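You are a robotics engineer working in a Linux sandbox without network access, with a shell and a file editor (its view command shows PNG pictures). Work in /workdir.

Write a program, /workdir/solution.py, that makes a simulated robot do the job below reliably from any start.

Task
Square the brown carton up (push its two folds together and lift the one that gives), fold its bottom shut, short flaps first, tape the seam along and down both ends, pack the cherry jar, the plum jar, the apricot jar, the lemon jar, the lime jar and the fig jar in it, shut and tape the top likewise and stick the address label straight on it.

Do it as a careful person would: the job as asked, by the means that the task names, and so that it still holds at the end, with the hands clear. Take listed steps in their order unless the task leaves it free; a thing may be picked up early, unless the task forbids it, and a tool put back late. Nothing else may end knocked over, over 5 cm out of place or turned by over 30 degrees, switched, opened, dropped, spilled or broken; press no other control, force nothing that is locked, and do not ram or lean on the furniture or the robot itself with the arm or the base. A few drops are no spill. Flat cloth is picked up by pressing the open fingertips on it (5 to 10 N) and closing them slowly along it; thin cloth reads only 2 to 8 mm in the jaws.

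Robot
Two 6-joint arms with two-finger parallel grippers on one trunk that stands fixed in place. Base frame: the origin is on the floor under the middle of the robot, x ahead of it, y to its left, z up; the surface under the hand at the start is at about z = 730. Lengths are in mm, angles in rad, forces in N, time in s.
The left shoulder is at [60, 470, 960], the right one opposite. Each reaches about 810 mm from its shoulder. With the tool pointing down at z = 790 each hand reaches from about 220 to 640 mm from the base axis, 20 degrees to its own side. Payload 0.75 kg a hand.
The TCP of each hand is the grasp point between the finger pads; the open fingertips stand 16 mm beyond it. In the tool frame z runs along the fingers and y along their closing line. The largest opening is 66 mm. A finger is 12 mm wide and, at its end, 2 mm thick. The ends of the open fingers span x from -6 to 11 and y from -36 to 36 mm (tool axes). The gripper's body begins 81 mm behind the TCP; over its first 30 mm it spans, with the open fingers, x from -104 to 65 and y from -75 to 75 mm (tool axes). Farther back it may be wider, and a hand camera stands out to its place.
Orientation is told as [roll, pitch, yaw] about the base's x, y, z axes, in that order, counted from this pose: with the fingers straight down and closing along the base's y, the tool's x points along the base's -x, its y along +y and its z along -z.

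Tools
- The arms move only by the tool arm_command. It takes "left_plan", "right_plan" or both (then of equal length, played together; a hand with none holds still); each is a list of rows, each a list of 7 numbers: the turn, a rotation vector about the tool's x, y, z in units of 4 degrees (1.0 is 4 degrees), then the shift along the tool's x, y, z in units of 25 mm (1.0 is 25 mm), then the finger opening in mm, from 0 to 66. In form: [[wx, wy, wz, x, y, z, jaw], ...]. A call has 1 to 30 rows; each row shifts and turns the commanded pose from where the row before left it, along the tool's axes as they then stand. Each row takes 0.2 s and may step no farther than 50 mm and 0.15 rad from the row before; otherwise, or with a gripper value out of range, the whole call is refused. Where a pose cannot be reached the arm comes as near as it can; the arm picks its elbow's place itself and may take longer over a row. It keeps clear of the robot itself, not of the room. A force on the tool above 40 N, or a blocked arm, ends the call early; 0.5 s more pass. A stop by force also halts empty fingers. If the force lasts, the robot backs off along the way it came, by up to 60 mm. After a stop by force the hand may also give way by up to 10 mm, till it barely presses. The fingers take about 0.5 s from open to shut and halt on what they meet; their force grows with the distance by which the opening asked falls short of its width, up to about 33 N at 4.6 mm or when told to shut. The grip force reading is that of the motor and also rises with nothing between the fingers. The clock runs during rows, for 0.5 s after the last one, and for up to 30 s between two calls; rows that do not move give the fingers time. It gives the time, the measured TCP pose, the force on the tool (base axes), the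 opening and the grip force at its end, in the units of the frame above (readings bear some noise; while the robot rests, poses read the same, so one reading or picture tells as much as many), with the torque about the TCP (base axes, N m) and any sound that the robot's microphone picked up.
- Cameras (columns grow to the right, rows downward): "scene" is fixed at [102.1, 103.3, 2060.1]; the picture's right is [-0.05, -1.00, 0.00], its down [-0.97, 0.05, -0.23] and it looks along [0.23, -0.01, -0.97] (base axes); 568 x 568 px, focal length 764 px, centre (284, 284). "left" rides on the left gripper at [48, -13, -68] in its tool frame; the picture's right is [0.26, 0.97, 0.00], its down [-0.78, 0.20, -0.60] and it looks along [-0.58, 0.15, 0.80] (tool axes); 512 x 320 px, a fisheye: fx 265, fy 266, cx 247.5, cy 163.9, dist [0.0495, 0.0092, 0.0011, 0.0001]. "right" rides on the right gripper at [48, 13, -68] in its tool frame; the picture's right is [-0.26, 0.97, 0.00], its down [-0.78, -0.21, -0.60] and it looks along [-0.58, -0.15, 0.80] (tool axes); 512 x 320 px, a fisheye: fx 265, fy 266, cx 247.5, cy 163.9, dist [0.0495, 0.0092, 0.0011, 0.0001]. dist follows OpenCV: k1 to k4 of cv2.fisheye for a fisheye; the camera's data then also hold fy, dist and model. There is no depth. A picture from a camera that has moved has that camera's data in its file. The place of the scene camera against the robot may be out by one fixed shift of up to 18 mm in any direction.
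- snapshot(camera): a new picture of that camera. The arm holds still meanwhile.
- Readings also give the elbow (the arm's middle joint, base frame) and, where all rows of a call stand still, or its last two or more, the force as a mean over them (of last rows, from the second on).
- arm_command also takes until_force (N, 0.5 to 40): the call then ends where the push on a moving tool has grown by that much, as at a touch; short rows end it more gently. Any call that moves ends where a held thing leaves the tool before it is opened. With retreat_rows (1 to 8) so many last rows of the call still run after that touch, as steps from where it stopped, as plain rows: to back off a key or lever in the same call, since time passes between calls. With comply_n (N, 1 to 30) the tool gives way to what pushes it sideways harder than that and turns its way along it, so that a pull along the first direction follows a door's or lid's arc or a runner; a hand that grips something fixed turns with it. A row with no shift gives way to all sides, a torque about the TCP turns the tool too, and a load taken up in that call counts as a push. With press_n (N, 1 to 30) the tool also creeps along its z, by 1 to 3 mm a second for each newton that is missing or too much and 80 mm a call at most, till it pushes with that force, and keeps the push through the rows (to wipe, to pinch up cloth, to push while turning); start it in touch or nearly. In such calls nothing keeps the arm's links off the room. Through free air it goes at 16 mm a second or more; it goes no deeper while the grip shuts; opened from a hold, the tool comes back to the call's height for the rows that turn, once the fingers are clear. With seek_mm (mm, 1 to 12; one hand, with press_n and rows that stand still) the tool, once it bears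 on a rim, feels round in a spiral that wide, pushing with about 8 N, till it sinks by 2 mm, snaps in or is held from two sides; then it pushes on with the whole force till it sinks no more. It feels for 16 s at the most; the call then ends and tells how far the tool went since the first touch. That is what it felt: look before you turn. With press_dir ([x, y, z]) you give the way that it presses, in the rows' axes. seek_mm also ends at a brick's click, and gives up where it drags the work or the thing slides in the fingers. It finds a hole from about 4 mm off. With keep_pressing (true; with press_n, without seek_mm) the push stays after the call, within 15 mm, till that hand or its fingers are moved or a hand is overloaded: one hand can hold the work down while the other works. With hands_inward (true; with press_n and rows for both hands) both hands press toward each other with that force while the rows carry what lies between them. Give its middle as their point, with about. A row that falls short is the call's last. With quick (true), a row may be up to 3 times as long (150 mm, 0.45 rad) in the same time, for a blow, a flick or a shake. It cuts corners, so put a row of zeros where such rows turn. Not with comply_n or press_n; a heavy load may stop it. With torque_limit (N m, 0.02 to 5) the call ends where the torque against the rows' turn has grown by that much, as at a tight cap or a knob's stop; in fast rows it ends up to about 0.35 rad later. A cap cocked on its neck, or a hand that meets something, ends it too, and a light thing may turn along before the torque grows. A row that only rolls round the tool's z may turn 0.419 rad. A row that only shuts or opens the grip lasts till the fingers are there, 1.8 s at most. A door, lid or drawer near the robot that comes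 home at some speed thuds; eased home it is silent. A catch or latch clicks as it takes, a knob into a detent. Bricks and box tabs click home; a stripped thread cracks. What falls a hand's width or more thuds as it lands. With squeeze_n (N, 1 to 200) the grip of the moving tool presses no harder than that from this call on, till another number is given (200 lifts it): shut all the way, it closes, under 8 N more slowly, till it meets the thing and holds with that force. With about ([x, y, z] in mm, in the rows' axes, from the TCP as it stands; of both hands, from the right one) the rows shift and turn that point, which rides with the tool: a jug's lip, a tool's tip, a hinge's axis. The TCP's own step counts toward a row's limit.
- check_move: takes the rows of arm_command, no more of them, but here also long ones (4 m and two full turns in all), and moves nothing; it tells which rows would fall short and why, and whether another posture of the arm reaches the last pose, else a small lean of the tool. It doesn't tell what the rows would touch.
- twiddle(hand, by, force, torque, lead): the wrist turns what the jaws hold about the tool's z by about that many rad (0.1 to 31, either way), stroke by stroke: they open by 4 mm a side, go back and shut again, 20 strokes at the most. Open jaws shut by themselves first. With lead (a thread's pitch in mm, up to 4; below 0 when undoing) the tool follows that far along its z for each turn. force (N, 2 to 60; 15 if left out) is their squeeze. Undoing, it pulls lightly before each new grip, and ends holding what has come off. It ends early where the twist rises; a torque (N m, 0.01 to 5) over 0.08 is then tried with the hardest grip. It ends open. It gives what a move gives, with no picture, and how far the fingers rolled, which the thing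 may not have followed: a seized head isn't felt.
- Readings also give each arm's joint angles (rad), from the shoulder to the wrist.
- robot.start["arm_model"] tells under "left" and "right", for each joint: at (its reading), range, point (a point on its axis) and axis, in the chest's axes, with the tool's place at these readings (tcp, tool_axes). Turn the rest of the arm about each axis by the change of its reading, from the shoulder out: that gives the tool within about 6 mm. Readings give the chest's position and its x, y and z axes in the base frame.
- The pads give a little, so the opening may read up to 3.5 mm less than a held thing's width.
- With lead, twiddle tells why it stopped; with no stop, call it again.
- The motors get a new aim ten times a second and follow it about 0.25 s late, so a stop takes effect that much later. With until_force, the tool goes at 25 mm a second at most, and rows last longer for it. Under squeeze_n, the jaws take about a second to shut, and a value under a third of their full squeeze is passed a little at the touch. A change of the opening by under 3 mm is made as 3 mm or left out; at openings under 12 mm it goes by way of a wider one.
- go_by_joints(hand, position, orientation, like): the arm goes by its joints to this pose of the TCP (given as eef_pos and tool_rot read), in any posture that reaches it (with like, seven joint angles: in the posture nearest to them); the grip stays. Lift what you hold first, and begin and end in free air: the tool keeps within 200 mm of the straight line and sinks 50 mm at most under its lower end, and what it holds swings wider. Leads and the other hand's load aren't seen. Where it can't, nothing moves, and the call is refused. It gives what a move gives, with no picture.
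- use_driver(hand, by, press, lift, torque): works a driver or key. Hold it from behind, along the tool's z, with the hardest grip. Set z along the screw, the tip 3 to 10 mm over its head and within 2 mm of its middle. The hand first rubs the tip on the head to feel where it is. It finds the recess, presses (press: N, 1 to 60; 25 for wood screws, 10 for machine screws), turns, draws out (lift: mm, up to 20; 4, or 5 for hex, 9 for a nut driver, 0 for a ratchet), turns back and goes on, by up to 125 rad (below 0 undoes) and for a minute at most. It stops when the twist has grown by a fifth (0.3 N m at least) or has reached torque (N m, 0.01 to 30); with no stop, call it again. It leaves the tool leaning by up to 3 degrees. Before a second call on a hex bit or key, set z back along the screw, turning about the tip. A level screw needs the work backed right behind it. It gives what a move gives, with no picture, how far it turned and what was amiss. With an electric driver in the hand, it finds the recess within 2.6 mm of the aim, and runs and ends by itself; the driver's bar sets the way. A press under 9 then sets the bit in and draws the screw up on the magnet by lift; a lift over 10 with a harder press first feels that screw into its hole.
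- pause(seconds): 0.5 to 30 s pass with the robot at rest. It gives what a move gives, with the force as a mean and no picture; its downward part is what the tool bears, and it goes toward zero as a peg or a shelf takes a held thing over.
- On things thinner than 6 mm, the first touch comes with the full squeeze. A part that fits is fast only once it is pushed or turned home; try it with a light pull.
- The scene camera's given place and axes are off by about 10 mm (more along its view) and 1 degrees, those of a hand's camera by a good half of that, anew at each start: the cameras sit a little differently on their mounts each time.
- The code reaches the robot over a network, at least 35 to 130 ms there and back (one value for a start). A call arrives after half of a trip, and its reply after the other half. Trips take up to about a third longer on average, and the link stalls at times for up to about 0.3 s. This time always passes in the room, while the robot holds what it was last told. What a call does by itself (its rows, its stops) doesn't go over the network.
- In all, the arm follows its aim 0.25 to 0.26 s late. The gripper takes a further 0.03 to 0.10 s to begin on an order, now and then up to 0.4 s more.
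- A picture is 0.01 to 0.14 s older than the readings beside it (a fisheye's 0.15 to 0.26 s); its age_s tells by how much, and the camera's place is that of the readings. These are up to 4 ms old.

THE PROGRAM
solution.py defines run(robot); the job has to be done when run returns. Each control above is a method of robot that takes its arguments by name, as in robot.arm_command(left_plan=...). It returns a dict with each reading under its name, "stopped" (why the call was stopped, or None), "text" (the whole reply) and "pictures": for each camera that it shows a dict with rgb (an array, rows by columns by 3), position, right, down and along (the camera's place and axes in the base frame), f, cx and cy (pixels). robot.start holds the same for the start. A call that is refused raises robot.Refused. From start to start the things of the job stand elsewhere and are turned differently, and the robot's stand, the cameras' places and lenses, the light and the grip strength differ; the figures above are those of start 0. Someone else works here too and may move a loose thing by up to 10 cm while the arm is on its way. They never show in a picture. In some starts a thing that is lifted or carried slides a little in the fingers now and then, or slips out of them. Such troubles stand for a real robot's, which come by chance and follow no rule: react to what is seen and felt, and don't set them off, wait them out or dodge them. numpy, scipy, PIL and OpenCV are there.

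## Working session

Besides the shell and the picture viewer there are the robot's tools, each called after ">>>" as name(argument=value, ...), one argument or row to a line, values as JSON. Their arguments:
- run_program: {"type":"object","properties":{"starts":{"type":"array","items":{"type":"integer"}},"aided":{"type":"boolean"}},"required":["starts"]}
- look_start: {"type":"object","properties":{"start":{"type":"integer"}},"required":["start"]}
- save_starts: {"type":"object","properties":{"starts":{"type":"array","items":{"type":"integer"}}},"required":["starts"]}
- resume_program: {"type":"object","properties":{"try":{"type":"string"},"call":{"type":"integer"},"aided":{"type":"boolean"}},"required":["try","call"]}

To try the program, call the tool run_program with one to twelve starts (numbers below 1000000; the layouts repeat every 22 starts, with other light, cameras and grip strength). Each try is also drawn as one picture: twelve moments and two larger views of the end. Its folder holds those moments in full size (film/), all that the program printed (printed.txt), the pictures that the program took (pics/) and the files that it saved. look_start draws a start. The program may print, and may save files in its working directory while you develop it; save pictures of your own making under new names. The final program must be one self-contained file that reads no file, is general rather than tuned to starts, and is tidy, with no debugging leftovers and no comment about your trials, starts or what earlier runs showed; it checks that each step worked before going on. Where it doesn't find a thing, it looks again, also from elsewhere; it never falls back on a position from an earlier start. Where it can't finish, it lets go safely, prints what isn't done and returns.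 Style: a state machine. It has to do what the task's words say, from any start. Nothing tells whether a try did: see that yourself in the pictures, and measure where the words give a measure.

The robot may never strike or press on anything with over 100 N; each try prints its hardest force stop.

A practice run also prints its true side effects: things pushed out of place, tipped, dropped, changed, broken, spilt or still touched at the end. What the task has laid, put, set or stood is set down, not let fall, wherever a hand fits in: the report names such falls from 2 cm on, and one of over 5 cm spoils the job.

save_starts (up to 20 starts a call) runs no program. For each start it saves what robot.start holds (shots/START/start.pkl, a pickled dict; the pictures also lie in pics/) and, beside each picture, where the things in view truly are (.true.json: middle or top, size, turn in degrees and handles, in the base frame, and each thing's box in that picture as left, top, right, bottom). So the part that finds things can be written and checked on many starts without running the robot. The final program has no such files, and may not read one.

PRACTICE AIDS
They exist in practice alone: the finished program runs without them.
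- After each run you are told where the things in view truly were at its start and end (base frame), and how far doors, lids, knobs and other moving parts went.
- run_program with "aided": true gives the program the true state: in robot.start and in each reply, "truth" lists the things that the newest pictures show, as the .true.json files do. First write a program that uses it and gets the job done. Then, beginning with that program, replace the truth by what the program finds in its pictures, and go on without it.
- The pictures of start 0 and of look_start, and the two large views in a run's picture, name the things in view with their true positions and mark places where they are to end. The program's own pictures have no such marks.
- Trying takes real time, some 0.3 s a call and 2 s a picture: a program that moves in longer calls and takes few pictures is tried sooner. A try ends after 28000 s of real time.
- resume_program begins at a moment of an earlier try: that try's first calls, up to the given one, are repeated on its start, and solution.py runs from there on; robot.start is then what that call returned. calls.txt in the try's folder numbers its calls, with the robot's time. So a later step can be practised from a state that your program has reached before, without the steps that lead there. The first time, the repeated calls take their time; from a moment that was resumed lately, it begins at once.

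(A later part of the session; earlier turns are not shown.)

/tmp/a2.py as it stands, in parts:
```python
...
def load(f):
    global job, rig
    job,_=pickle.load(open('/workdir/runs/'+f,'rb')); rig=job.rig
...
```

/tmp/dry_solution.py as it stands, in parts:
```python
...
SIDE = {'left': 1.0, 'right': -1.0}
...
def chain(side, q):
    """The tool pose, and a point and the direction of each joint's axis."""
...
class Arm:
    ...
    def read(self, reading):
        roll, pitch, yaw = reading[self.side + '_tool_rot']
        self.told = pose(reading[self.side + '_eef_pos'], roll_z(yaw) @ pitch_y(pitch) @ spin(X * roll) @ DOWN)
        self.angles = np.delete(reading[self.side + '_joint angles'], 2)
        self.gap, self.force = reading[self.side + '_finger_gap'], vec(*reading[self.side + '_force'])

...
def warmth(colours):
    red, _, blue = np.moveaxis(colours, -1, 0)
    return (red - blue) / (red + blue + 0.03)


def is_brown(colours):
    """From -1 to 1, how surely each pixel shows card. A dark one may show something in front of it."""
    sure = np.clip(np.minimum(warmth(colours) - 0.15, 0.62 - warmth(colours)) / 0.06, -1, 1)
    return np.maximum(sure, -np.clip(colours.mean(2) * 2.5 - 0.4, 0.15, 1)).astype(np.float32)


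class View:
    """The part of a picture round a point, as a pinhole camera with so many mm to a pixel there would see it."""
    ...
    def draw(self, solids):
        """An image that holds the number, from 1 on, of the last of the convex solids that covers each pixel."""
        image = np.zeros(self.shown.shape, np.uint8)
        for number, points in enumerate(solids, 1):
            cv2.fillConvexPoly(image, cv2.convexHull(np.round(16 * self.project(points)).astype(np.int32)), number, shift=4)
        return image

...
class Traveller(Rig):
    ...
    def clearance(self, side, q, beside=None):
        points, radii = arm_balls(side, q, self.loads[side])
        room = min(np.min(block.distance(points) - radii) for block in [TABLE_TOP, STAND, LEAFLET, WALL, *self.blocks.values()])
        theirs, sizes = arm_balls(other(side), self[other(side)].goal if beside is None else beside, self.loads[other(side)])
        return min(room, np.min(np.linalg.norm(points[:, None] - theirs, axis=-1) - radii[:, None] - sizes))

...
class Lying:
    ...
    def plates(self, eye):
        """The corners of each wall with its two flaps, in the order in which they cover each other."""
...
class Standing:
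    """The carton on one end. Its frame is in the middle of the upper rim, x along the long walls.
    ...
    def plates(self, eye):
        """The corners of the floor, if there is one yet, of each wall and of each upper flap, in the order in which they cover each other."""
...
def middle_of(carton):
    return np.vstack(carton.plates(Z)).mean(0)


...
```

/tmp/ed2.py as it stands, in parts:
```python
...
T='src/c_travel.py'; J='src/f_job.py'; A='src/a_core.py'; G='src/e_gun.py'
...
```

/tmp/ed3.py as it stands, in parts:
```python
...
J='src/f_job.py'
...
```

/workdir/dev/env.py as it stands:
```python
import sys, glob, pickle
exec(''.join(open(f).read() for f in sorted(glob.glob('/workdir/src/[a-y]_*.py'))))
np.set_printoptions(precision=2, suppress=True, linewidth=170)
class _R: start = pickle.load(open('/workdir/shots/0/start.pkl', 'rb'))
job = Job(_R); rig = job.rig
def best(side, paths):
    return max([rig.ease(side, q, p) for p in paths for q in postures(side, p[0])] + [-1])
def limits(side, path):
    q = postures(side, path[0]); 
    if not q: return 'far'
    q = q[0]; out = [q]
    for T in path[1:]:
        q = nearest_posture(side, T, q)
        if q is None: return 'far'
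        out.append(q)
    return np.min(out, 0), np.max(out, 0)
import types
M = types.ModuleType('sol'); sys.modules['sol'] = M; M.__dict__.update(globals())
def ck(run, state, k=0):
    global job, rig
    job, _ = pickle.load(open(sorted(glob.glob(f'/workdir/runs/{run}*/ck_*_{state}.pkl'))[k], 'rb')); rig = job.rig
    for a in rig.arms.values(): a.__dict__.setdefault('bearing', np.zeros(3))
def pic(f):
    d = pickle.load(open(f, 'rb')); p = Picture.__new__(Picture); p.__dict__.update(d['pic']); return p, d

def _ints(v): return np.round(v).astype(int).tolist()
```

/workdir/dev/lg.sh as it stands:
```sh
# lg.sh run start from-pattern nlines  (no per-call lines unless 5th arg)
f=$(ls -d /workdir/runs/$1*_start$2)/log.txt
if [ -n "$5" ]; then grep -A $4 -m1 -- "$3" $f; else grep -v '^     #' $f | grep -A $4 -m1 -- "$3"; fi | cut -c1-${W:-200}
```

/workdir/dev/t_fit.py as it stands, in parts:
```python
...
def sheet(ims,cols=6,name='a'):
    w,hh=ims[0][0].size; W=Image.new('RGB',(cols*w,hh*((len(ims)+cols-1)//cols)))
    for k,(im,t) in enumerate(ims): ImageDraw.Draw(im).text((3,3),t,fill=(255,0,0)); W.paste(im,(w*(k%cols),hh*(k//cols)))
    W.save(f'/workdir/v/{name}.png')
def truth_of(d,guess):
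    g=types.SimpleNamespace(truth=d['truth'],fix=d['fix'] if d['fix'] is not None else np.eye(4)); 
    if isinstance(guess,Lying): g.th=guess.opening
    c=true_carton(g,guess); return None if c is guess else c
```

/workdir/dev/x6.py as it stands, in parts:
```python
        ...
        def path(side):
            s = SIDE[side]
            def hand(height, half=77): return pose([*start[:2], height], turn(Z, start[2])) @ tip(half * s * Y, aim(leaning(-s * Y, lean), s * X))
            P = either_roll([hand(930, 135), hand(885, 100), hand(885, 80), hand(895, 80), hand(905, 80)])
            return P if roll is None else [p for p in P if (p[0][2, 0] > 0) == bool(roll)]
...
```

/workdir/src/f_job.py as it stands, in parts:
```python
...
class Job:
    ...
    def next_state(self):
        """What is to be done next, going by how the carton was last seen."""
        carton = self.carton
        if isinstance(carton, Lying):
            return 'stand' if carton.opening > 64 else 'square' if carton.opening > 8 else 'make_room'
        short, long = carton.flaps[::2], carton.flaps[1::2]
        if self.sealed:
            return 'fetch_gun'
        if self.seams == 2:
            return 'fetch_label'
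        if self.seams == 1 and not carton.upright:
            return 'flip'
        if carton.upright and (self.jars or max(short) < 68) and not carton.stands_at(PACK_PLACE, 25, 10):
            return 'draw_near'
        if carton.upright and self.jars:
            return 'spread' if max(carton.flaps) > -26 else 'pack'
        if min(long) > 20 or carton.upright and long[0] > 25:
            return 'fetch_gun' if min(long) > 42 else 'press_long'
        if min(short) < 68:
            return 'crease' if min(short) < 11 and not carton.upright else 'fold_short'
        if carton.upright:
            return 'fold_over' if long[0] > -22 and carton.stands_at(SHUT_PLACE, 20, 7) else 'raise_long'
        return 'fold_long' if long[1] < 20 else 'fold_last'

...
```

```bash
cd /workdir; n=$(grep -n 'TROUBLE tape' runs/101_start82/log.txt | cut -d: -f1); sed -n "$((n-22)),$((n+3))p" runs/101_start82/log.txt | cut -c1-200; for f in runs/10[01]_*/log.txt; do grep -v '^     #' $f | grep -A3 -B2 '(120.5,-7) f6' | grep -E 'grip|128,-6|120.5,-7\) f6' | sed -E 's/ R e.*roller/ roller/; s/ F\[[^]]*\]//; s/^ *\[[0-9]*\] //; s/ ax.*//; s/grip \[[^]]*\]//; s/\(128,-6\) f0 \{\}//; s/\(120.5,-7\) f6 \{[^}]*\}/LAND/' | tr '\n' '|' | sed "s/| droop/\n${f:5:11} droop/g; s/^/${f:5:11}/"; echo; done
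```

```text
     #785 l n12 lag[-59,-39,14] 2d dq[10.6,-1.5,-0.1,-12.0,-0.8,15.7] F[-5,4,-1] g21.8
  [1196] (50,14.5) f0 {'rip': 1} L e[-2,1,-3] 0d F[-5,4,-1] g22 R e[-1,-3,-3] 0d F[2,2,24] g30 S[355,34,36,0,90,90,90,90] t[-0.0,-0.0,843.19] roller[49,9,12] h83 ax[0,3]
  note: ['heard: rip, rip']
     #786 l n12 lag[-52,-33,7] 3d dq[8.9,-3.3,3.2,-9.6,-3.1,11.6] F[-6,4,4] g21.8
  [1199] (102,14.5) f0 {'rip': 2} L e[0,-3,-3] 0d F[-6,4,4] g22 R e[-1,-3,-3] 0d F[1,1,25] g30 S[355,34,36,0,90,90,90,90] t[-0.0,-0.0,843.19] roller[98,2,12] h79 ax[0,2]
     #787 l n4 lag[-19,-15,-16] 3d dq[4.2,-1.0,3.6,-5.5,-4.0,3.9] F[-7,4,-7] g21.8
  [1200] (112,24) f0 {} L e[1,0,3] 1d F[-7,4,-7] g22 R e[-1,-3,-3] 0d F[1,0,25] g30 S[355,34,36,0,90,90,90,90] t[-0.0,-0.0,843.19] roller[116,4,27] h76 ax[0,2]
     #788 l n4 lag[-52,-40,31] 13d dq[11.2,-9.6,7.1,-14.7,-10.6,8.3] F[-6,4,-6] g21.8
  [1202] (128,20) f0 {} L e[2,2,2] 1d F[-6,4,-6] g22 R e[-1,-2,-3] 0d F[0,0,25] g30 S[355,34,36,0,90,90,90,90] t[-0.0,-0.0,843.19] roller[137,4,20] h63 ax[1,2]
     #789 l n8 lag[-43,-32,57] 15d dq[8.1,-13.8,8.3,-11.6,-10.0,3.1] F[-9,3,-6] g21.8
  [1204] (132,4) f0 {} L e[2,1,2] 2d F[-9,3,-6] g22 R e[-1,-2,-3] 0d F[0,1,25] g30 S[355,34,36,0,90,90,90,90] t[-0.0,-0.0,843.19] roller[142,2,2] h48 ax[1,1]
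     #790 l n4 lag[-19,-13,48] 9d dq[3.2,-9.9,5.7,-5.4,-5.3,-0.2] F[-10,2,-5] g21.8
  [1206] (128,-6) f0 {} L e[3,0,2] 2d F[-10,2,-5] g22 R e[-1,-2,-3] 0d F[1,1,25] g30 S[355,34,36,0,90,90,90,90] t[-0.0,-0.0,843.19] roller[137,4,-10] h38 ax[2,1]
  [1206] grip [126,34,138] droop 50 err[2.8,3.5,-2.0][0.0,1.5,0.1]
     #793 l n4 lag[-2,-1,25] 1d dq[-0.0,-1.4,-1.7,0.4,1.8,1.7] F[12,-2,-5] g21.8
  [1208] (128,-6) f0 {} L e[4,1,-6] 1d F[12,-2,-5] g22 R e[-2,-2,-3] 0d F[0,0,24] g30 S[355,34,36,0,90,90,90,90] t[-0.0,0.0,843.07] roller[136,0,-17] h37 ax[1,1]
     #794 l n1 lag[0,0,33] 4d dq[-0.1,-3.3,0.3,0.7,-0.3,-0.3] F[11,-3,-6] g21.8
  note: ['heard: rip']
     #795 l n6 lag[4,9,31] 4d dq[-0.8,-3.2,-1.0,-1.7,0.3,0.1] F[14,0,-2] g22.1
  [1211] (120.5,-7) f6 {'rip': 1} L e[-3,-5,9] 1d F[14,0,-2] g22 R e[-2,-2,-3] 0d F[0,0,25] g30 S[355,34,36,0,90,90,90,90] t[-0.0,0.0,843.07] roller[114,-1,4] h35 ax[1,0]
     #796 l n6 lag[-15,-9,37] 3d dq[1.3,-4.2,-0.2,-1.7,1.6,2.5] F[7,6,8] g21.8
  [1213] (120.5,-28) f9 {} L e[2,-2,23] 3d F[7,6,8] g22 R e[-2,-2,-3] 0d F[0,0,24] g30 S[355,34,36,0,90,90,90,90] t[-0.0,0.0,843.07] roller[113,-1,5] h32 ax[1,0]
TROUBLE tape the roller has come off the end wall [2042, 2025, 2015]
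  [1213] at L e[2,-2,23] 3d F[7,6,8] g22 R e[-2,-2,-3] 0d F[0,0,24] g30 S[355,34,36,0,90,90,90,90] t[-0.0,0.0,843.07] roller[113,-1,5] h32 ax[1,0]
recover @797
     #799 l n2 lag[-20,-17,4] 4d dq[2.2,-1.6,1.3,-1.4,0.9,-0.6] F[-4,4,5] g21.8
100_start44 L e[4,8,1] 2d g22 roller[141,0,-8] h37|LAND L e[1,-2,-2] 1d g22 roller[122,-6,-10] h36|
100_start45 L e[6,7,3] 2d g22 roller[139,-8,-7] h37|LAND L e[0,0,-1] 0d g22 roller[122,-6,-12] h37| L e[0,1,-3] 1d g22 roller[134,3,-9] h37|LAND L e[1,2,-1] 1d g22 roller[121,2,-2] h35|
100_start47 droop 49 err[1.0,2.9,-5.7][-0.0,0.9,-0.1]| L e[8,10,-1] 2d g22 roller[145,3,-11] h37|LAND L e[-1,-3,-4] 0d g23 roller[121,1,-15] h37| L e[0,0,4] 1d g22 roller[134,1,-3] h37|LAND L e[0,-3,-3] 1d g22 roller[122,-2,-8] h36|
100_start51 droop 50 err[-1.1,-0.9,-6.4][0.0,1.1,-0.3]| L e[7,9,-3] 1d g22 roller[145,-3,-13] h37|LAND L e[-2,-2,2] 0d g22 roller[122,-4,-7] h37| L e[2,2,0] 2d g22 roller[137,1,-8] h38|LAND L e[-1,-2,-2] 1d g23 roller[121,-2,-9] h37|
100_start53 droop 49 err[1.6,2.2,-4.3][-0.0,0.9,-0.1]| L e[4,-2,-8] 1d g22 roller[139,-2,-16] h37|LAND L e[-1,-3,2] 0d g22 roller[122,-4,-3] h35|
100_start55 L e[6,8,7] 3d g22 roller[138,-4,-4] h37|LAND L e[1,1,-5] 0d g22 roller[121,3,-15] h37|
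100_start56 droop 50 err[2.9,3.6,-2.1][-0.0,1.4,0.1]| L e[8,7,-3] 2d g22 roller[141,-8,-12] h37|LAND L e[-2,-2,2] 1d g22 roller[123,-5,-11] h38| L e[0,3,2] 2d g22 roller[137,1,-6] h38|LAND L e[-1,-2,-5] 1d g23 roller[122,-3,-11] h37|
100_start61 L e[6,6,7] 2d g22 roller[139,1,-1] h37|LAND L e[0,-1,-5] 1d g22 roller[122,5,-14] h37| L e[1,0,-3] 2d g22 roller[134,2,-9] h38|LAND L e[0,-1,-7] 1d g22 roller[123,0,-12] h37|
100_start62 L e[7,9,2] 2d g22 roller[139,-17,-8] h37|LAND L e[1,2,-3] 0d g22 roller[123,-10,-11] h37|
100_start63 L e[7,9,4] 2d g22 roller[144,1,-7] h38|LAND L e[0,-1,-5] 1d g22 roller[122,2,-15] h37
100_start63 droop 40 err[1.2,2.2,0.4][-0.0,1.1,-0.0]| L e[0,2,1] 2d g22 roller[134,0,-5] h37|LAND L e[0,-4,2] 1d g22 roller[113,-8,5] h33|
100_start64 droop 52 err[1.5,0.5,1.8][-0.0,1.5,0.5]| L e[4,10,7] 2d g22 roller[141,-7,-3] h38|LAND L e[-1,-2,-3] 1d g22 roller[122,-7,-14] h38| L e[1,2,-3] 2d g22 roller[135,-1,-13] h38|LAND L e[0,-3,0] 0d g23 roller[122,-6,-12] h38| L e[5,2,6] 2d g22 roller[135,-4,1] h37|LAND L e[-1,0,3] 1d g22 roller[121,0,-4] h37|

101_start66 L e[6,7,5] 2d g22 roller[141,-1,-2] h37|LAND L e[-1,0,2] 0d g22 roller[123,2,-5] h36|
101_start69 L e[5,9,4] 2d g22 roller[142,-5,-7] h37|LAND L e[2,-1,-2] 1d g22 roller[122,-7,-9] h35| L e[3,3,3] 2d g22 roller[135,2,-8] h37|LAND L e[-4,-1,-6] 1d g23 roller[123,5,-21] h38|
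101_start70 L e[8,9,7] 2d g22 roller[143,-2,-3] h38|LAND L e[-1,-2,-2] 1d g23 roller[122,1,-13] h38| L e[4,5,-3] 2d g22 roller[138,-2,-15] h38|LAND L e[-2,-3,-2] 1d g23 roller[121,-5,-16] h39|

101_start75 L e[7,9,0] 2d g22 roller[144,-3,-8] h37|LAND L e[-2,1,-2] 0d g22 roller[123,0,-11] h37| L e[4,2,0] 2d g22 roller[138,-4,-11] h38|LAND L e[0,0,-2] 0d g22 roller[123,-5,-11] h37|
101_start77 L e[8,10,-2] 2d g22 roller[143,-5,-13] h37|LAND L e[1,-1,1] 1d g22 roller[120,-6,-8] h36| L e[4,1,5] 2d g22 roller[134,-6,-7] h37|LAND L e[-2,1,2] 1d g22 roller[121,-2,-9] h37|
101_start79 L e[8,9,-4] 1d g22 roller[144,-3,-12] h36|LAND L e[1,-1,-4] 0d g22 roller[123,-4,-11] h35| L e[-1,-1,-8] 2d g22 roller[129,6,-14] h35|LAND L e[-1,1,-3] 1d g22 roller[123,4,-12] h36|
101_start80 L e[4,7,-7] 1d g22 roller[136,1,-13] h36|LAND L e[-2,-3,2] 0d g23 roller[122,-1,-10] h38| L e[0,2,6] 3d g22 roller[136,2,-7] h39|LAND L e[-1,0,-5] 1d g23 roller[122,5,-15] h37|
101_start82 L e[8,8,-8] 1d g22 roller[143,3,-17] h37|LAND L e[-1,-1,-1] 0d g22 roller[121,1,-10] h36| L e[4,1,-6] 1d g22 roller[136,0,-17] h37|LAND L e[-3,-5,9] 1d g22 roller[114,-1,4] h35| L e[0,-3,2] 2d g22 roller[134,0,-9] h37|LAND L e[-1,-1,-5] 1d g22 roller[121,-1,-12] h35|
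101_start84 L e[8,6,4] 2d g22 roller[142,-4,-4] h37|LAND L e[-2,1,2] 0d g22 roller[122,0,-5] h36|
101_start86 L e[6,9,0] 2d g22 roller[140,-4,-8] h38|LAND L e[1,1,-3] 0d g22 roller[121,-2,-10] h36| L e[3,4,-3] 2d g22 roller[137,-5,-12] h38|LAND L e[0,1,-5] 1d g22 roller[124,-5,-14] h37|
101_start87 droop 53 err[1.8,2.9,-3.9][-0.0,1.6,0.7]| L e[1,1,4] 1d g22 roller[132,-1,-7] h38|LAND L e[0,-3,-8] 1d g22 roller[121,-2,-20] h38|
```

```bash
cd /workdir; grep -h "would meet" runs/*/log.txt | sed -E 's/row [0-9]+//g; s/short by.*//' | sort | uniq -c; grep -l "would meet" runs/*/log.txt | tr '\n' ' '; cat > /tmp/k2.py <<'EOF'
import sys, glob, re, pickle
sys.path.insert(0, '/workdir/dev')
from env import *
from env import _ints
for f in sorted(glob.glob('runs/101_start84/ck_*_recover.pkl'))[:4]:
    job, st = pickle.load(open(f, 'rb')); g = job.rig
    for s in SIDE:
        a = g[s]; T, J, _ = chain(s, a.angles); print(f[-20:], s, 'tcp', _ints(T[:3, 3]), 'wrist', _ints(J[3]), 'elbow', _ints(J[2]), 'q', a.angles, 'x', T[:3, 0], 'y', T[:3, 1], round(g.clearance(s, a.q)))
EOF
timeout 200 python3 /tmp/k2.py; grep -A8 -m1 'TROUBLE pack the fig jar is not' runs/101_start84/log.txt | cut -c1-150 | head -3; grep -B3 -A3 'heard' runs/101_start87/log.txt | grep -B2 -A1 '120.5,-7) f9' | cut -c1-100
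```

```text
      8   note: ["left hand out of reach, approached as far as the arm can:  (: the arm would meet the robot's body; 
      5   note: ['left hand out of reach, approached as far as the arm can:  (: the arm would meet the other arm; 
runs/098_start27/log.txt runs/101_start84/log.txt runs/101_start87/log.txt 4/ck_619_recover.pkl left tcp [277, 346, 1062] wrist [271, 338, 1262] elbow [16, 497, 1262] q [ 0.56 -0.37  1.94 -0.05  1.56  0.03] x [-0.86  0.51 -0.01] y [0.51 0.86 0.05] 66
4/ck_619_recover.pkl right tcp [252, -220, 867] wrist [272, -250, 1064] elbow [112, -416, 1256] q [0.8  0.05 2.21 0.24 0.85 1.39] x [-0.73  0.66  0.17] y [0.68 0.74 0.04] 5
4/ck_644_recover.pkl left tcp [177, 507, 996] wrist [69, 474, 1161] elbow [-198, 360, 1083] q [-0.41 -1.36  2.66  0.07  1.24 -0.15] x [-0.8  -0.21 -0.57] y [-0.26  0.96  0.02] 37
4/ck_644_recover.pkl right tcp [289, -335, 1060] wrist [273, -328, 1260] elbow [23, -495, 1263] q [ 0.59 -0.34  1.92 -0.07  1.51  0.01] x [-0.83 -0.55 -0.05] y [-0.55  0.83 -0.07] 180
4/ck_692_recover.pkl left tcp [279, 348, 1058] wrist [279, 337, 1258] elbow [22, 493, 1263] q [ 0.55 -0.34  1.93 -0.04  1.58  0.01] x [-0.86  0.51  0.03] y [0.51 0.86 0.05] 70
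4/ck_692_recover.pkl right tcp [287, -333, 1063] wrist [269, -326, 1262] elbow [22, -496, 1263] q [ 0.6  -0.35  1.92 -0.08  1.52  0.04] x [-0.84 -0.54 -0.06] y [-0.53  0.84 -0.08] 181
4/ck_736_recover.pkl left tcp [280, 348, 1060] wrist [279, 337, 1259] elbow [23, 493, 1263] q [ 0.55 -0.34  1.92 -0.05  1.58  0.02] x [-0.87  0.5   0.02] y [0.5  0.86 0.05] 70
4/ck_736_recover.pkl right tcp [288, -333, 1063] wrist [269, -327, 1262] elbow [21, -496, 1262] q [ 0.6  -0.35  1.92 -0.08  1.51  0.04] x [-0.84 -0.54 -0.06] y [-0.53  0.84 -0.08] 181
TROUBLE pack the fig jar is not to be seen [2170, 1599, 1588, 1554, 1535]
  [1040] at S[342,2,44,0,-41,-40,-34,-41] t[0.0,0.0,843.2]
recover @692
  note: ['heard: rip']
     #390 l n6 lag[-10,-7,22] 1d dq[0.8,-2.6,0.7,1.0,0.1,1.2] F[1,4,-5] g23.1
  [651] (120.5,-7) f9 {'rip': 1} L e[-2,-4,-6] 0d F[1,4,-5] g23 R e[4,0,-4] 1d F[1,0,24] g30 S[327,3
     #391 l n6 lag[-12,-9,29] 3d dq[1.1,-2.0,-1.5,0.5,2.1,5.2] F[6,5,-2] g23.8
```

```bash
cd /workdir; cat src/b_jars.py src/c_fit.py; cat dev/t_fit.py | head -60
```

```text
# ---------------------------------------------------------------- finding the jars

JARS = ('cherry', 'plum', 'apricot', 'lemon', 'lime', 'fig')
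LID_COLOURS = {'cherry': (0.72, 0.13, 0.16), 'plum': (0.40, 0.20, 0.55), 'apricot': (0.95, 0.48, 0.14),
               'lemon': (0.92, 0.78, 0.16), 'lime': (0.30, 0.58, 0.20), 'fig': (0.40, 0.25, 0.19)}
JAR_RADIUS, LID_RADIUS, JAR_HEIGHT = 24.0, 23.0, 46.0
LID_LEVEL = TABLE + JAR_HEIGHT


def balanced(picture):
    """The picture with the table's colour made 1, 1, 1."""
    if not hasattr(picture, 'white'):
        rgb = picture.rgb[::4, ::4].reshape(-1, 3).astype(float) + 1
        pale = rgb[rgb.min(1) > 0.72 * rgb.max(1)]
        pale = pale if len(pale) > 100 else rgb
        picture.white = np.median(pale[pale.sum(1) >= np.percentile(pale.sum(1), 70)], axis=0)
    return (picture.rgb / picture.white).astype(np.float32)


def plan_view(picture, low, high, z, step):
    """The picture as it lies on a level: its colours, where it shows anything, and the points."""
    xs, ys = np.meshgrid(np.arange(low[0], high[0], step), np.arange(low[1], high[1], step), indexing='ij')
    points = np.stack([xs, ys, np.full(xs.shape, z)], -1)
    pixels = picture.project(points)
    sight = points - picture.T[:3, 3]
    steep = -sight[..., 2] > 0.42 * np.linalg.norm(sight, axis=-1)
    return sample(balanced(picture), pixels), picture.shows(pixels) & steep, points


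def lid_candidates(picture, low, high, z):
    """Places where an even, coloured disc of a lid's size stands out from all that is round it."""
    step = 2.0
    colours, shown, points = plan_view(picture, low, high, z, step)
    image = np.log(cv2.GaussianBlur(colours, (0, 0), 0.8) + 0.08)
    disc = cv2.circle(np.zeros((19, 19), np.float32), (9, 9), 9, 1.0, -1)
    disc /= disc.sum()
    mean = cv2.filter2D(image, -1, disc)
    spread = np.sqrt(np.maximum(cv2.filter2D(image * image, -1, disc) - mean * mean, 0).sum(-1))
    contrast = [np.linalg.norm(np.roll(image, np.round(14 * level(a)[:2]).astype(int), (0, 1)) - mean, axis=-1)
                for a in range(0, 360, 20)]
    score = np.percentile(contrast, 15, axis=0) / (spread + 0.04) * shown * (np.ptp(mean, axis=-1) > 0.06)
    peaks = (score == cv2.dilate(score, np.ones((15, 15), np.uint8))) & (score > 1.0)
    return points[peaks][np.argsort(-score[peaks])[:14]]


def trace_lid(picture, centre):
    """Fit the lid's rim near a guess; its near half may not show against the jar. Gives its middle and its colour, or None."""
    image = balanced(picture)
    angles = np.radians(np.arange(0, 360, 9))
    ways = np.stack([np.cos(angles), np.sin(angles), 0 * angles], -1)
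    terms = np.stack([np.cos(angles), np.sin(angles), 1 + 0 * angles, np.cos(2 * angles), np.sin(2 * angles)], -1)
    radii, far = np.arange(12, 34, 0.5), ways @ unit(centre - picture.T[:3, 3]) > -0.1
    for _ in range(3):
        pixels = picture.project(centre + ways[:, None] * radii[:, None])
        profile = sample(image, pixels)
        inner = sum(np.roll(profile[:, :8].mean(1, keepdims=True), k, 0) for k in (-1, 0, 1)) / 3
        change = np.linalg.norm(profile - inner, axis=-1) / (np.linalg.norm(inner, axis=-1) + 1e-3)
        slope = cv2.GaussianBlur(np.gradient(change, axis=1), (7, 1), 1.0)
        onset = radii[np.argmax(slope / (0.12 + change) * np.exp(-0.5 * ((radii - LID_RADIUS) / 7) ** 2), axis=1), None]
        slope = np.where(np.abs(radii - onset - 1) <= 3, slope, 0)
        peak = np.maximum(slope - 0.6 * slope.max(1, keepdims=True), 1e-9)
        rim = peak @ radii / peak.sum(1) - LID_RADIUS
        seen = picture.shows(pixels[:, 24]) & (slope.max(1) > 0.006)
        weight = trust = seen * np.minimum(slope.max(1) / 0.03, 1)
        for _ in range(6):
            normal = terms.T * weight @ terms + np.diag([0.01, 0.01, 0.5, 3, 3])
            fit = np.linalg.solve(normal, terms.T * weight @ rim)
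            miss = rim - terms @ fit
            weight = trust / (1 + (miss / 0.8) ** 2)
        centre = centre + vec(fit[0], fit[1], 0)
    good = seen & (np.abs(miss) < 1.3)
    if max(good.mean(), good[far].mean() - 0.1) > 0.72 and abs(fit[2]) < 3.5 and np.hypot(*fit[:2]) < 2:
        return centre, np.median(profile[:, :6].reshape(-1, 3), axis=0)
    return None


def lid_misfit(colour, name):
    """How badly a colour fits that of a jar's lid, in any light and under any glare; under 1 it fits."""
    parts = np.column_stack([LID_COLOURS[name], np.ones(3)])
    light, glare = np.clip(np.linalg.lstsq(parts, colour, rcond=None)[0], (0.15, -0.05), (1.5, 0.75))
    miss = np.linalg.norm(parts @ (light, glare) - colour) / (np.ptp(colour) + 0.1) + 0.06 * abs(math.log(light))
    return miss / 0.27 if np.ptp(colour) > 0.04 else 9.0


def lid_name(colour):
    return min(JARS, key=lambda name: lid_misfit(colour, name))


def find_lids(picture, low=(170, -380), high=(760, 480), z=LID_LEVEL):
    """The lids that a picture shows, as (middle, colour)."""
    found = []
    for guess in lid_candidates(picture, low, high, z):
        lid = trace_lid(picture, guess)
        if lid and lid_misfit(lid[1], lid_name(lid[1])) < 1 and all(np.linalg.norm(lid[0] - other) > 20 for other, _ in found):
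            found.append(lid)
    return found


def bare_spots(picture):
    """Places on the table, at the level of a lid, where the picture shows room for a jar."""
    colours, shown, points = plan_view(picture, (190, -350), (700, 430), TABLE, 5.0)
    pale = shown & (colours.min(2) > 0.5) & (np.ptp(colours, axis=2) < 0.14)
    even = cv2.morphologyEx(np.log(colours.mean(2) + 0.1), cv2.MORPH_GRADIENT, np.ones((2, 2))) < 0.12
    room = [5 * cv2.distanceTransform(np.pad(mask, 1).astype(np.uint8), cv2.DIST_L2, 5)[1:-1:3, 1:-1:3] for mask in (pale, even)]
    return points[::3, ::3][(room[0] > 44) & (room[1] > 30)] + JAR_HEIGHT * Z


# ---------------------------------------------------------------- calibration

JOINT_DOUBT = np.radians([1.5, 0.5, 0.7, 4.0, 0.7, 5.0])
MOUNT_DOUBT = vec(5, 5, 12, 0.008, 0.008, 0.008)
SCENE_DOUBT = vec(14, 14, 24, 0.016, 0.016, 0.016)
FINGER_CORNERS = {'left': np.array([[8, -35, 16], [8, 32.5, 16]]), 'right': np.array([[8, -32.5, 16], [8, 35, 16]])}


def finger_corners(pictures):
    """The pixels of the open fingers' far corners. The fingers are what stays dark in all of a hand's pictures."""
    light = np.max([balanced(picture).max(2) for picture in pictures], axis=0)
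    light = cv2.resize(cv2.GaussianBlur(light, (0, 0), 0.7), None, fx=4, fy=4, interpolation=cv2.INTER_LINEAR)
    dark = cv2.morphologyEx((light < 0.6 * np.median(light[:600, 700:1300])).astype(np.uint8), cv2.MORPH_OPEN, np.ones((3, 3)))
    _, parts = cv2.connectedComponents(dark)
    corners = []
    for root, outward in ((parts[720:, 40:360], vec(0.6, -0.8)), (parts[720:, 1680:2000], vec(-0.6, -0.8))):
        if not root.any():
            raise Trouble('the fingers do not show in the hand camera')
        pixels = (np.argwhere(parts == np.bincount(root[root > 0]).argmax())[:, ::-1] + 0.5) / 4 - 0.5
        reach = pixels @ outward
        corners.append(pixels[reach > reach.max() - 1.5].mean(0))
    return np.array(corners)


def adjust(rig, sightings, corners, jars, noise):
    """Fit the joints' offsets, the cameras' mounts and the jars' places to (picture, jar, pixel) sightings."""
    names = list(jars)
    pictures = list(dict.fromkeys(picture for picture, _, _ in sightings))
    doubt = np.concatenate([JOINT_DOUBT, MOUNT_DOUBT] * 2 + [SCENE_DOUBT, np.full(2 * len(names), 60.0)])

    def misses(x):
        v = x * doubt
        for arm, part in zip(rig.arms.values(), v[:24].reshape(2, 12)):
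            arm.offset, arm.mount = part[:6], pose(part[6:9], spin(part[9:]))
        rig.scene_shift = pose(v[24:27], spin(v[27:30]))
        for picture in pictures:
            rig.place(picture)
        places = {name: jars[name] + (*shift, 0) for name, shift in zip(names, v[30:].reshape(-1, 2))}
        miss = [picture.project(places[name]) - pixel for picture, name, pixel in sightings]
        for picture, pixels in corners:
            side = picture.camera
            miss += list((picture.project(FINGER_CORNERS[side], MOUNT[side] @ rig[side].mount) - pixels) / 5)
        return np.array(miss), places

    def residuals(x, scale):
        miss = misses(x)[0] / scale
        size = np.linalg.norm(miss, axis=1, keepdims=True) + 1e-9
        return np.concatenate([(miss * np.sqrt(4 * np.log1p(size ** 2 / 4)) / size).ravel(), x])

    x = np.zeros(len(doubt))
    for scale in (8 * noise, 3 * noise, noise):
        x = least_squares(residuals, x, args=(scale,), max_nfev=15, ftol=1e-4).x
    miss, places = misses(x)
    return places, np.linalg.norm(miss, axis=1)


def calibrate(rig, pictures):
    """Learn the errors of both arms and of all cameras from the lids in many pictures. Gives the jars' places."""
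    seen = [(picture, lid_name(colour), middle) for picture in pictures for middle, colour in find_lids(picture)]
    jars = {name: np.median([middle for _, other, middle in seen if other == name], axis=0)
            for name in JARS if sum(other == name for _, other, _ in seen) >= 2}
    if len(jars) < 4:
        raise Trouble('too few jars in view to calibrate the arms')
    by_hand = [[picture for picture in pictures if picture.camera == side] for side in SIDE]
    corners = [(views[0], finger_corners(views)) for views in by_hand]
    jars, _ = adjust(rig, [(p, name, p.project(middle)) for p, name, middle in seen if name in jars], corners, jars, 1.0)
    for picture in pictures:
        rig.place(picture)
    lids = [(picture, name, trace_lid(picture, jars[name])) for picture in pictures for name in jars]
    sightings = [(picture, name, picture.project(lid[0])) for picture, name, lid in lids if lid]
    jars, miss = adjust(rig, sightings, corners, jars, 0.6)
    for side in SIDE:
        if sum(m < 1.5 and picture.camera == side for m, (picture, _, _) in zip(miss, sightings)) < 10:
            raise Trouble(f'too few sightings to calibrate the {side} arm')
    return jars


# ---------------------------------------------------------------- fitting shapes to pictures

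CORNERS = np.array([(a, b, c) for a in (-1, 1) for b in (-1, 1) for c in (-1, 1)], float)
CIRCLE = np.array([level(a) for a in range(0, 360, 10)])
BALL = np.array([level(a) * cos(b) + Z * sin(b) for a in range(0, 360, 45) for b in (-90, -45, 0, 45, 90)])
JAR_SHAPE = np.vstack([(JAR_RADIUS + 3) * CIRCLE + z * Z for z in (2, -JAR_HEIGHT)])


def warmth(colours):
    red, _, blue = np.moveaxis(colours, -1, 0)
    return (red - blue) / (red + blue + 0.03)


def is_brown(colours):
    """From -1 to 1, how surely each pixel shows card. A dark one may show something in front of it."""
    sure = np.clip(np.minimum(warmth(colours) - 0.15, 0.62 - warmth(colours)) / 0.06, -1, 1)
    return np.maximum(sure, -np.clip(colours.mean(2) * 2.5 - 0.4, 0.15, 1)).astype(np.float32)


class View:
    """The part of a picture round a point, as a pinhole camera with so many mm to a pixel there would see it."""

    def __init__(self, picture, centre, reach, scale):
        self.origin, self.half = picture.T[:3, 3], round(reach / scale)
        self.R, self.focal = aim(centre - self.origin, picture.T[:3, 1]), np.linalg.norm(centre - self.origin) / scale
        rays = np.stack(np.meshgrid(*[np.arange(-self.half, self.half + 1.0)] * 2, [self.focal]), -1)[:, :, 0]
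        pixels = picture.project(self.origin + rays @ self.R.T)
        self.shown = picture.shows(pixels)
        self.colours = cv2.GaussianBlur(sample(balanced(picture), pixels), (0, 0), 0.8)
        light = np.sqrt(self.colours.mean(2)) * self.shown
        self.slopes = [np.minimum(np.abs(np.diff(light, axis=axis)) / scale, 0.04) / 0.04 - 0.15 for axis in (0, 1)]
        self.scale = scale

    def project(self, points):
        p = (points - self.origin) @ self.R
        return self.half + self.focal * p[:, :2] / np.maximum(p[:, 2:], 5)

    def draw(self, solids):
        """An image that holds the number, from 1 on, of the last of the convex solids that covers each pixel."""
        image = np.zeros(self.shown.shape, np.uint8)
        for number, points in enumerate(solids, 1):
            cv2.fillConvexPoly(image, cv2.convexHull(np.round(16 * self.project(points)).astype(np.int32)), number, shift=4)
        return image

    def outline(self, points):
        """Points along the outline of a convex solid, and the outward direction at each of them in the view."""
        pixels = self.project(points)
        hull = cv2.convexHull(pixels.astype(np.float32), returnPoints=False).ravel()
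        along, outward = [], []
        for a, b in zip(hull, np.roll(hull, -1)):
            length = np.linalg.norm(pixels[b] - pixels[a])
            n = min(int(length / 5 + 0.7), 80)
            along += [points[a] + (points[b] - points[a]) * (k + 0.5) / n for k in range(n)]
            outward += [(pixels[b] - pixels[a])[::-1] * (1, -1) / length] * n
        return np.reshape(along, (-1, 3)), np.reshape(outward, (-1, 2))

    def edge_support(self, image):
        """How much of the drawing's outlines, in mm, lies on edges in the picture."""
        return (self.slopes[0][image[1:] != image[:-1]].sum() + self.slopes[1][image[:, 1:] != image[:, :-1]].sum()) * self.scale

    def area_support(self, region, likeness):
        """The sum of the likeness over a region, in square mm."""
        return cv2.mean(likeness, region.view(np.uint8))[0] * np.count_nonzero(region) * self.scale ** 2


def climb(score, values, strides, sizes):
    """Search for the values with the best score, along each of the strides in turn and in ever shorter steps."""
    best = score(values)
    for size in sizes:
        for stride in strides:
            for step in (size * stride, -size * stride):
                start = best
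                while (trial := max((score(values + k * step), k) for k in (1, 2)))[0] > best:
                    best, values = trial[0], values + trial[1] * step
                if best > start:
                    break
    return values
exec(open('/workdir/dev/env.py').read())
import time
from PIL import Image, ImageDraw
h=open('/workdir/dev/harness.py').read(); exec(h[h.index('def true_tube'):h.index('def _show')])
def overlay(p,c,solids,centre,reach=210):
    v=View(p,centre,reach,reach/140); im=np.clip(v.colours,0,1.2)**0.7/1.14*255; d=v.draw(solids); e=np.zeros(d.shape,bool); e[1:]|=d[1:]!=d[:-1]; e[:,1:]|=d[:,1:]!=d[:,:-1]
    im[e]=0.5*im[e]+(0,60,127); return Image.fromarray(im.astype(np.uint8))
def sorted_plates(p,c): return c.plates(p.T[:3,3])
def sheet(ims,cols=6,name='a'):
    w,hh=ims[0][0].size; W=Image.new('RGB',(cols*w,hh*((len(ims)+cols-1)//cols)))
    for k,(im,t) in enumerate(ims): ImageDraw.Draw(im).text((3,3),t,fill=(255,0,0)); W.paste(im,(w*(k%cols),hh*(k//cols)))
    W.save(f'/workdir/v/{name}.png')
def truth_of(d,guess):
    g=types.SimpleNamespace(truth=d['truth'],fix=d['fix'] if d['fix'] is not None else np.eye(4)); 
    if isinstance(guess,Lying): g.th=guess.opening
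    c=true_carton(g,guess); return None if c is guess else c
```

```bash
cd /workdir; ls runs/101_start73/p_1[23]* ; cat > /tmp/v1.py <<'EOF'
exec(open('/workdir/dev/t_fit.py').read())
ims = []
for lo, hi in ((110, 117), (126, 132), (141, 147)):
    for f in sorted(glob.glob('runs/101_start73/p_*.pkl')):
        n = int(f.split('_')[-2])
        if lo <= n <= hi:
            p, d = pic(f); e = d['expect']; c = Standing(*e[1], rim=e[2]); t = truth_of(d, c) or c
            v = View(p, middle_of(c), 230, 230 / 200); ims.append((Image.fromarray((np.clip(v.colours, 0, 1.2) ** 0.7 / 1.14 * 255).astype(np.uint8)), f[-14:]))
            ims.append((Image.fromarray(np.uint8((is_brown(v.colours) + 1) * 127)).convert('RGB'), str(_ints(t.values))))
sheet([(im.resize((280, 280)), t) for im, t in ims], 6)
EOF
timeout 100 python3 /tmp/v1.py; W=200 sh dev/lg.sh 101 73 '^stand' 8
```

```text
runs/101_start73/p_129_left.pkl
runs/101_start73/p_130_right.pkl
runs/101_start73/p_132_scene.pkl
stand @102
  [156] pinched 3.8 L e[3,-5,3] 1d F[-2,1,7] g4 L[393,179,-11,84] t[-0.0,1.0,0.0]
  [161] turned L e[-2,-5,4] 3d F[-8,10,-5] g3 S[354,113,47,-9,0,0,0,-2] t[-0.0,0.04,939.2]
  [163] set L e[-2,-7,3] 2d F[8,-10,4] g3 S[352,113,47,-9,0,0,0,0] t[0.0,0.01,916.99]
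  [172] look 111-117 [0.82] S[353,115,47,-8,0,0,0,0] err[1.4,1.7,-0.0,0.6,0.0,-0.4,0.0,0.0]
crease @117
  [179] pinched 2.6 L e[2,-1,2] 1d F[2,-2,9] g3 S[352,113,47,-9,0,0,0,0] t[0.01,0.0,916.93]
  [192] look 126-132 [0.77,0.78,0.8] S[354,108,51,-6,19,-4,-2,66] err[2.0,1.7,-0.3,0.4,0.0,-2.2,-2.5,66.0]
crease @132
```

View /workdir/v/a.png

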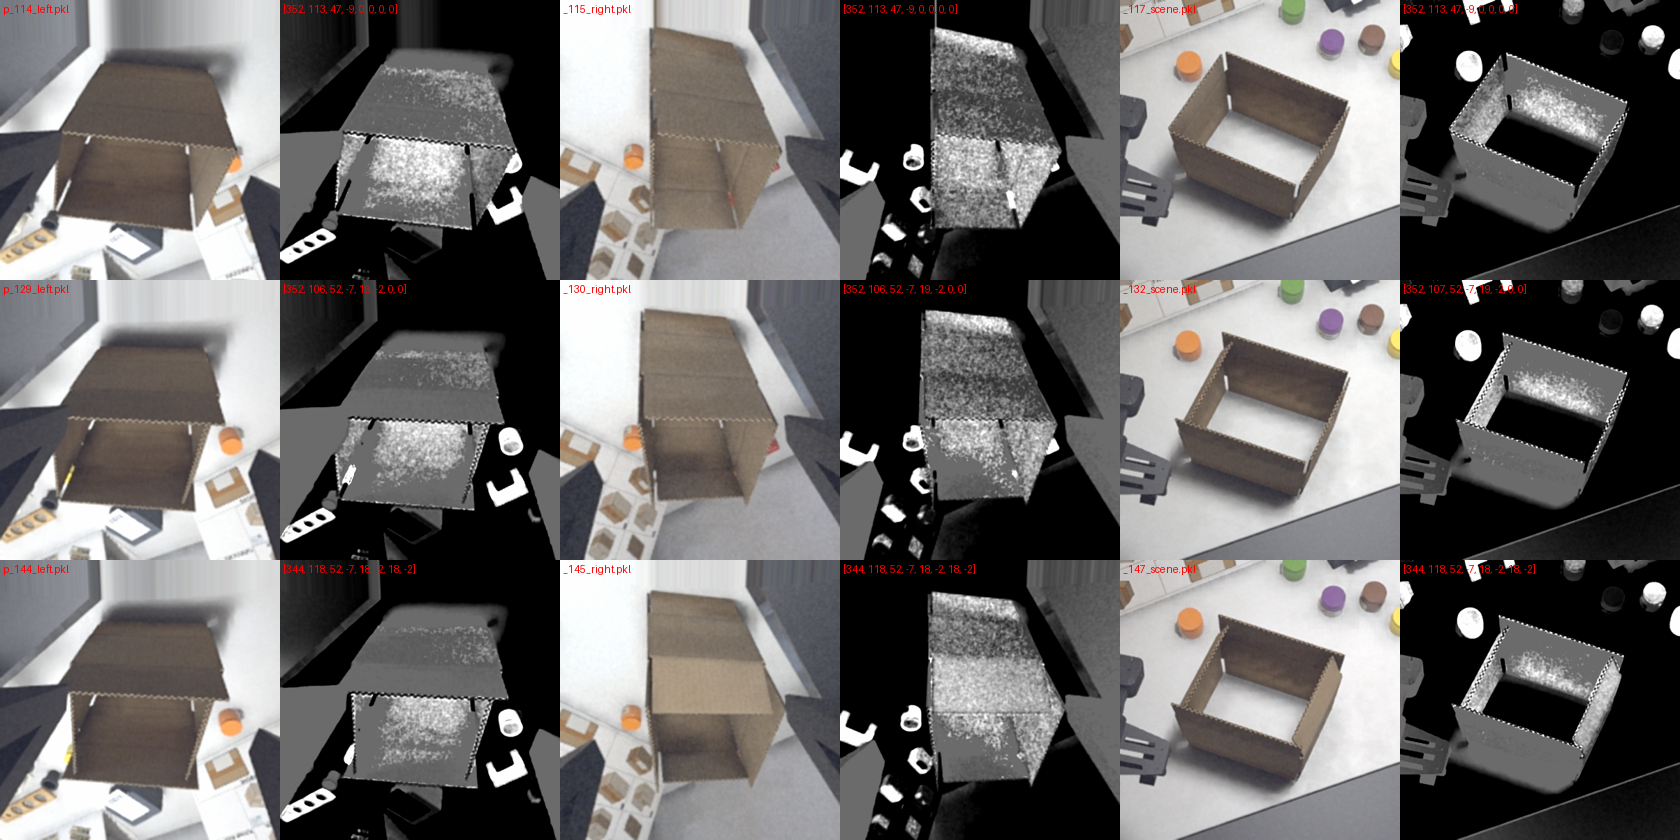

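```bash
cd /workdir; cat > /tmp/w1.py <<'EOF'
exec(open('/workdir/dev/t_fit.py').read())
for d in sorted(glob.glob('runs/09[6-9]_*') + glob.glob('runs/10[01]_*')):
    out = {}
    for f in sorted(glob.glob(d + '/p_*.pkl'))[::2]:
        p, D = pic(f); e = D['expect']
        if not e or e[0] != 'Standing' or D['state'] not in ('crease', 'fold_short', 'stand', 'fold_long', 'press_long', 'spread', 'flip', 'raise_long') or not D['truth']: continue
        c = truth_of(D, Standing(*e[1], rim=e[2]))
        if not isinstance(c, Standing): continue
        v = View(p, middle_of(c), 230, 3.0); im = v.draw(c.plates(v.origin)); inner = (cv2.erode(np.uint8(im > 0), np.ones((5, 5))) > 0) & v.shown
        rim = (cv2.dilate(im, np.ones((21, 21))) > 0) & (cv2.dilate(im, np.ones((5, 5))) == 0) & v.shown
        w = warmth(v.colours)
        if inner.sum() > 500: out.setdefault(p.camera, []).append([*np.percentile(w[inner], (20, 50, 80)), *np.percentile(w[rim], (50, 85))])
    if len(out) == 3: print(d[5:], *[f"{k[0]} {np.round(100 * np.median(out[k], 0)).astype(int).tolist()}".replace(' ', '').ljust(22) for k in ('left', 'right', 'scene')])
EOF
timeout 550 python3 /tmp/w1.py
```

```text
096_start0 l[13,16,18,-1,0]       r[16,18,20,0,4]        s[15,18,18,0,0]       
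096_start1 l[14,18,20,0,1]        r[13,18,20,0,2]        s[10,16,21,0,1]       
096_start12 l[19,20,22,-1,2]       r[17,20,22,1,4]        s[16,18,21,-1,0]      
096_start17 l[17,18,21,0,2]        r[18,20,21,0,2]        s[17,18,19,-1,0]      
096_start7 l[11,15,19,-1,0]       r[15,19,20,0,2]        s[15,19,20,1,1]       
096_start9 l[11,14,18,0,1]        r[13,18,20,0,1]        s[11,16,19,0,0]       
098_start24 l[17,18,21,-1,1]       r[17,19,21,0,2]        s[17,18,19,0,0]       
098_start26 l[15,17,21,0,1]        r[17,19,21,0,2]        s[14,19,20,0,0]       
098_start27 l[13,15,18,-1,0]       r[17,19,20,0,3]        s[16,19,21,0,0]       
098_start28 l[16,18,20,0,2]        r[17,19,21,0,1]        s[17,19,20,0,1]       
098_start30 l[17,18,21,-1,1]       r[17,19,20,0,3]        s[16,18,20,0,0]       
098_start32 l[15,17,20,-1,1]       r[17,19,21,0,3]        s[16,19,21,0,0]       
098_start33 l[15,17,20,-1,4]       r[17,19,21,0,3]        s[16,17,18,0,0]       
098_start35 l[16,18,21,-1,1]       r[16,19,20,0,2]        s[16,18,19,0,0]       
098_start36 l[16,18,24,-1,1]       r[16,18,19,0,1]        s[13,17,20,0,0]       
098_start37 l[14,16,20,0,1]        r[13,19,21,0,2]        s[13,19,21,0,1]       
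098_start38 l[15,17,20,-1,1]       r[19,21,22,1,3]        s[15,18,19,-1,0]      
100_start44 l[15,17,19,-1,1]       r[18,20,21,0,2]        s[15,19,20,0,1]       
100_start45 l[16,17,21,-1,1]       r[17,20,22,0,2]        s[16,18,19,0,0]       
100_start47 l[17,19,22,-1,1]       r[18,20,22,1,3]        s[17,18,21,-1,0]      
100_start51 l[16,17,21,-1,1]       r[17,19,20,0,2]        s[17,18,21,0,0]       
100_start53 l[15,17,20,0,2]        r[17,20,21,0,2]        s[15,18,19,0,0]       
100_start55 l[11,14,19,-1,1]       r[14,19,21,0,2]        s[11,17,19,0,0]       
100_start56 l[16,18,21,-1,0]       r[19,21,23,1,3]        s[15,18,19,0,0]       
100_start61 l[17,18,21,-1,0]       r[15,18,19,0,1]        s[16,18,20,-1,0]      
100_start62 l[14,17,20,-1,1]       r[17,20,21,0,2]        s[14,20,21,0,0]       
100_start63 l[14,17,18,-1,0]       r[16,18,20,0,2]        s[17,19,21,0,0]       
100_start64 l[17,18,20,0,0]        r[14,18,21,0,2]        s[18,20,22,0,0]       
101_start66 l[18,20,21,0,2]        r[17,19,21,1,3]        s[17,18,20,-2,0]      
101_start69 l[16,18,21,0,1]        r[17,20,21,0,1]        s[15,18,19,0,0]       
101_start70 l[17,18,21,0,1]        r[16,19,21,0,2]        s[18,20,21,0,0]       
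101_start73 l[10,13,18,0,0]        r[13,15,18,0,2]        s[10,15,19,0,1]       
101_start75 l[18,19,21,0,1]        r[17,19,21,0,2]        s[17,19,21,-1,0]      
101_start77 l[16,18,20,0,4]        r[17,19,21,0,2]        s[16,18,21,-1,0]      
101_start79 l[15,17,19,-1,0]       r[16,18,21,0,2]        s[17,19,21,0,0]       
101_start80 l[16,18,20,-1,0]       r[16,19,21,0,1]        s[16,18,19,0,0]       
101_start82 l[16,17,21,-1,1]       r[16,18,20,0,2]        s[16,18,21,-1,0]      
101_start84 l[14,17,20,-2,1]       r[18,21,22,2,4]        s[17,18,19,0,0]       
101_start86 l[17,18,21,-1,1]       r[17,18,20,0,2]        s[17,19,21,-1,0]      
101_start87 l[11,15,19,0,2]        r[11,17,19,0,3]        s[-1,11,18,-1,0]      
```

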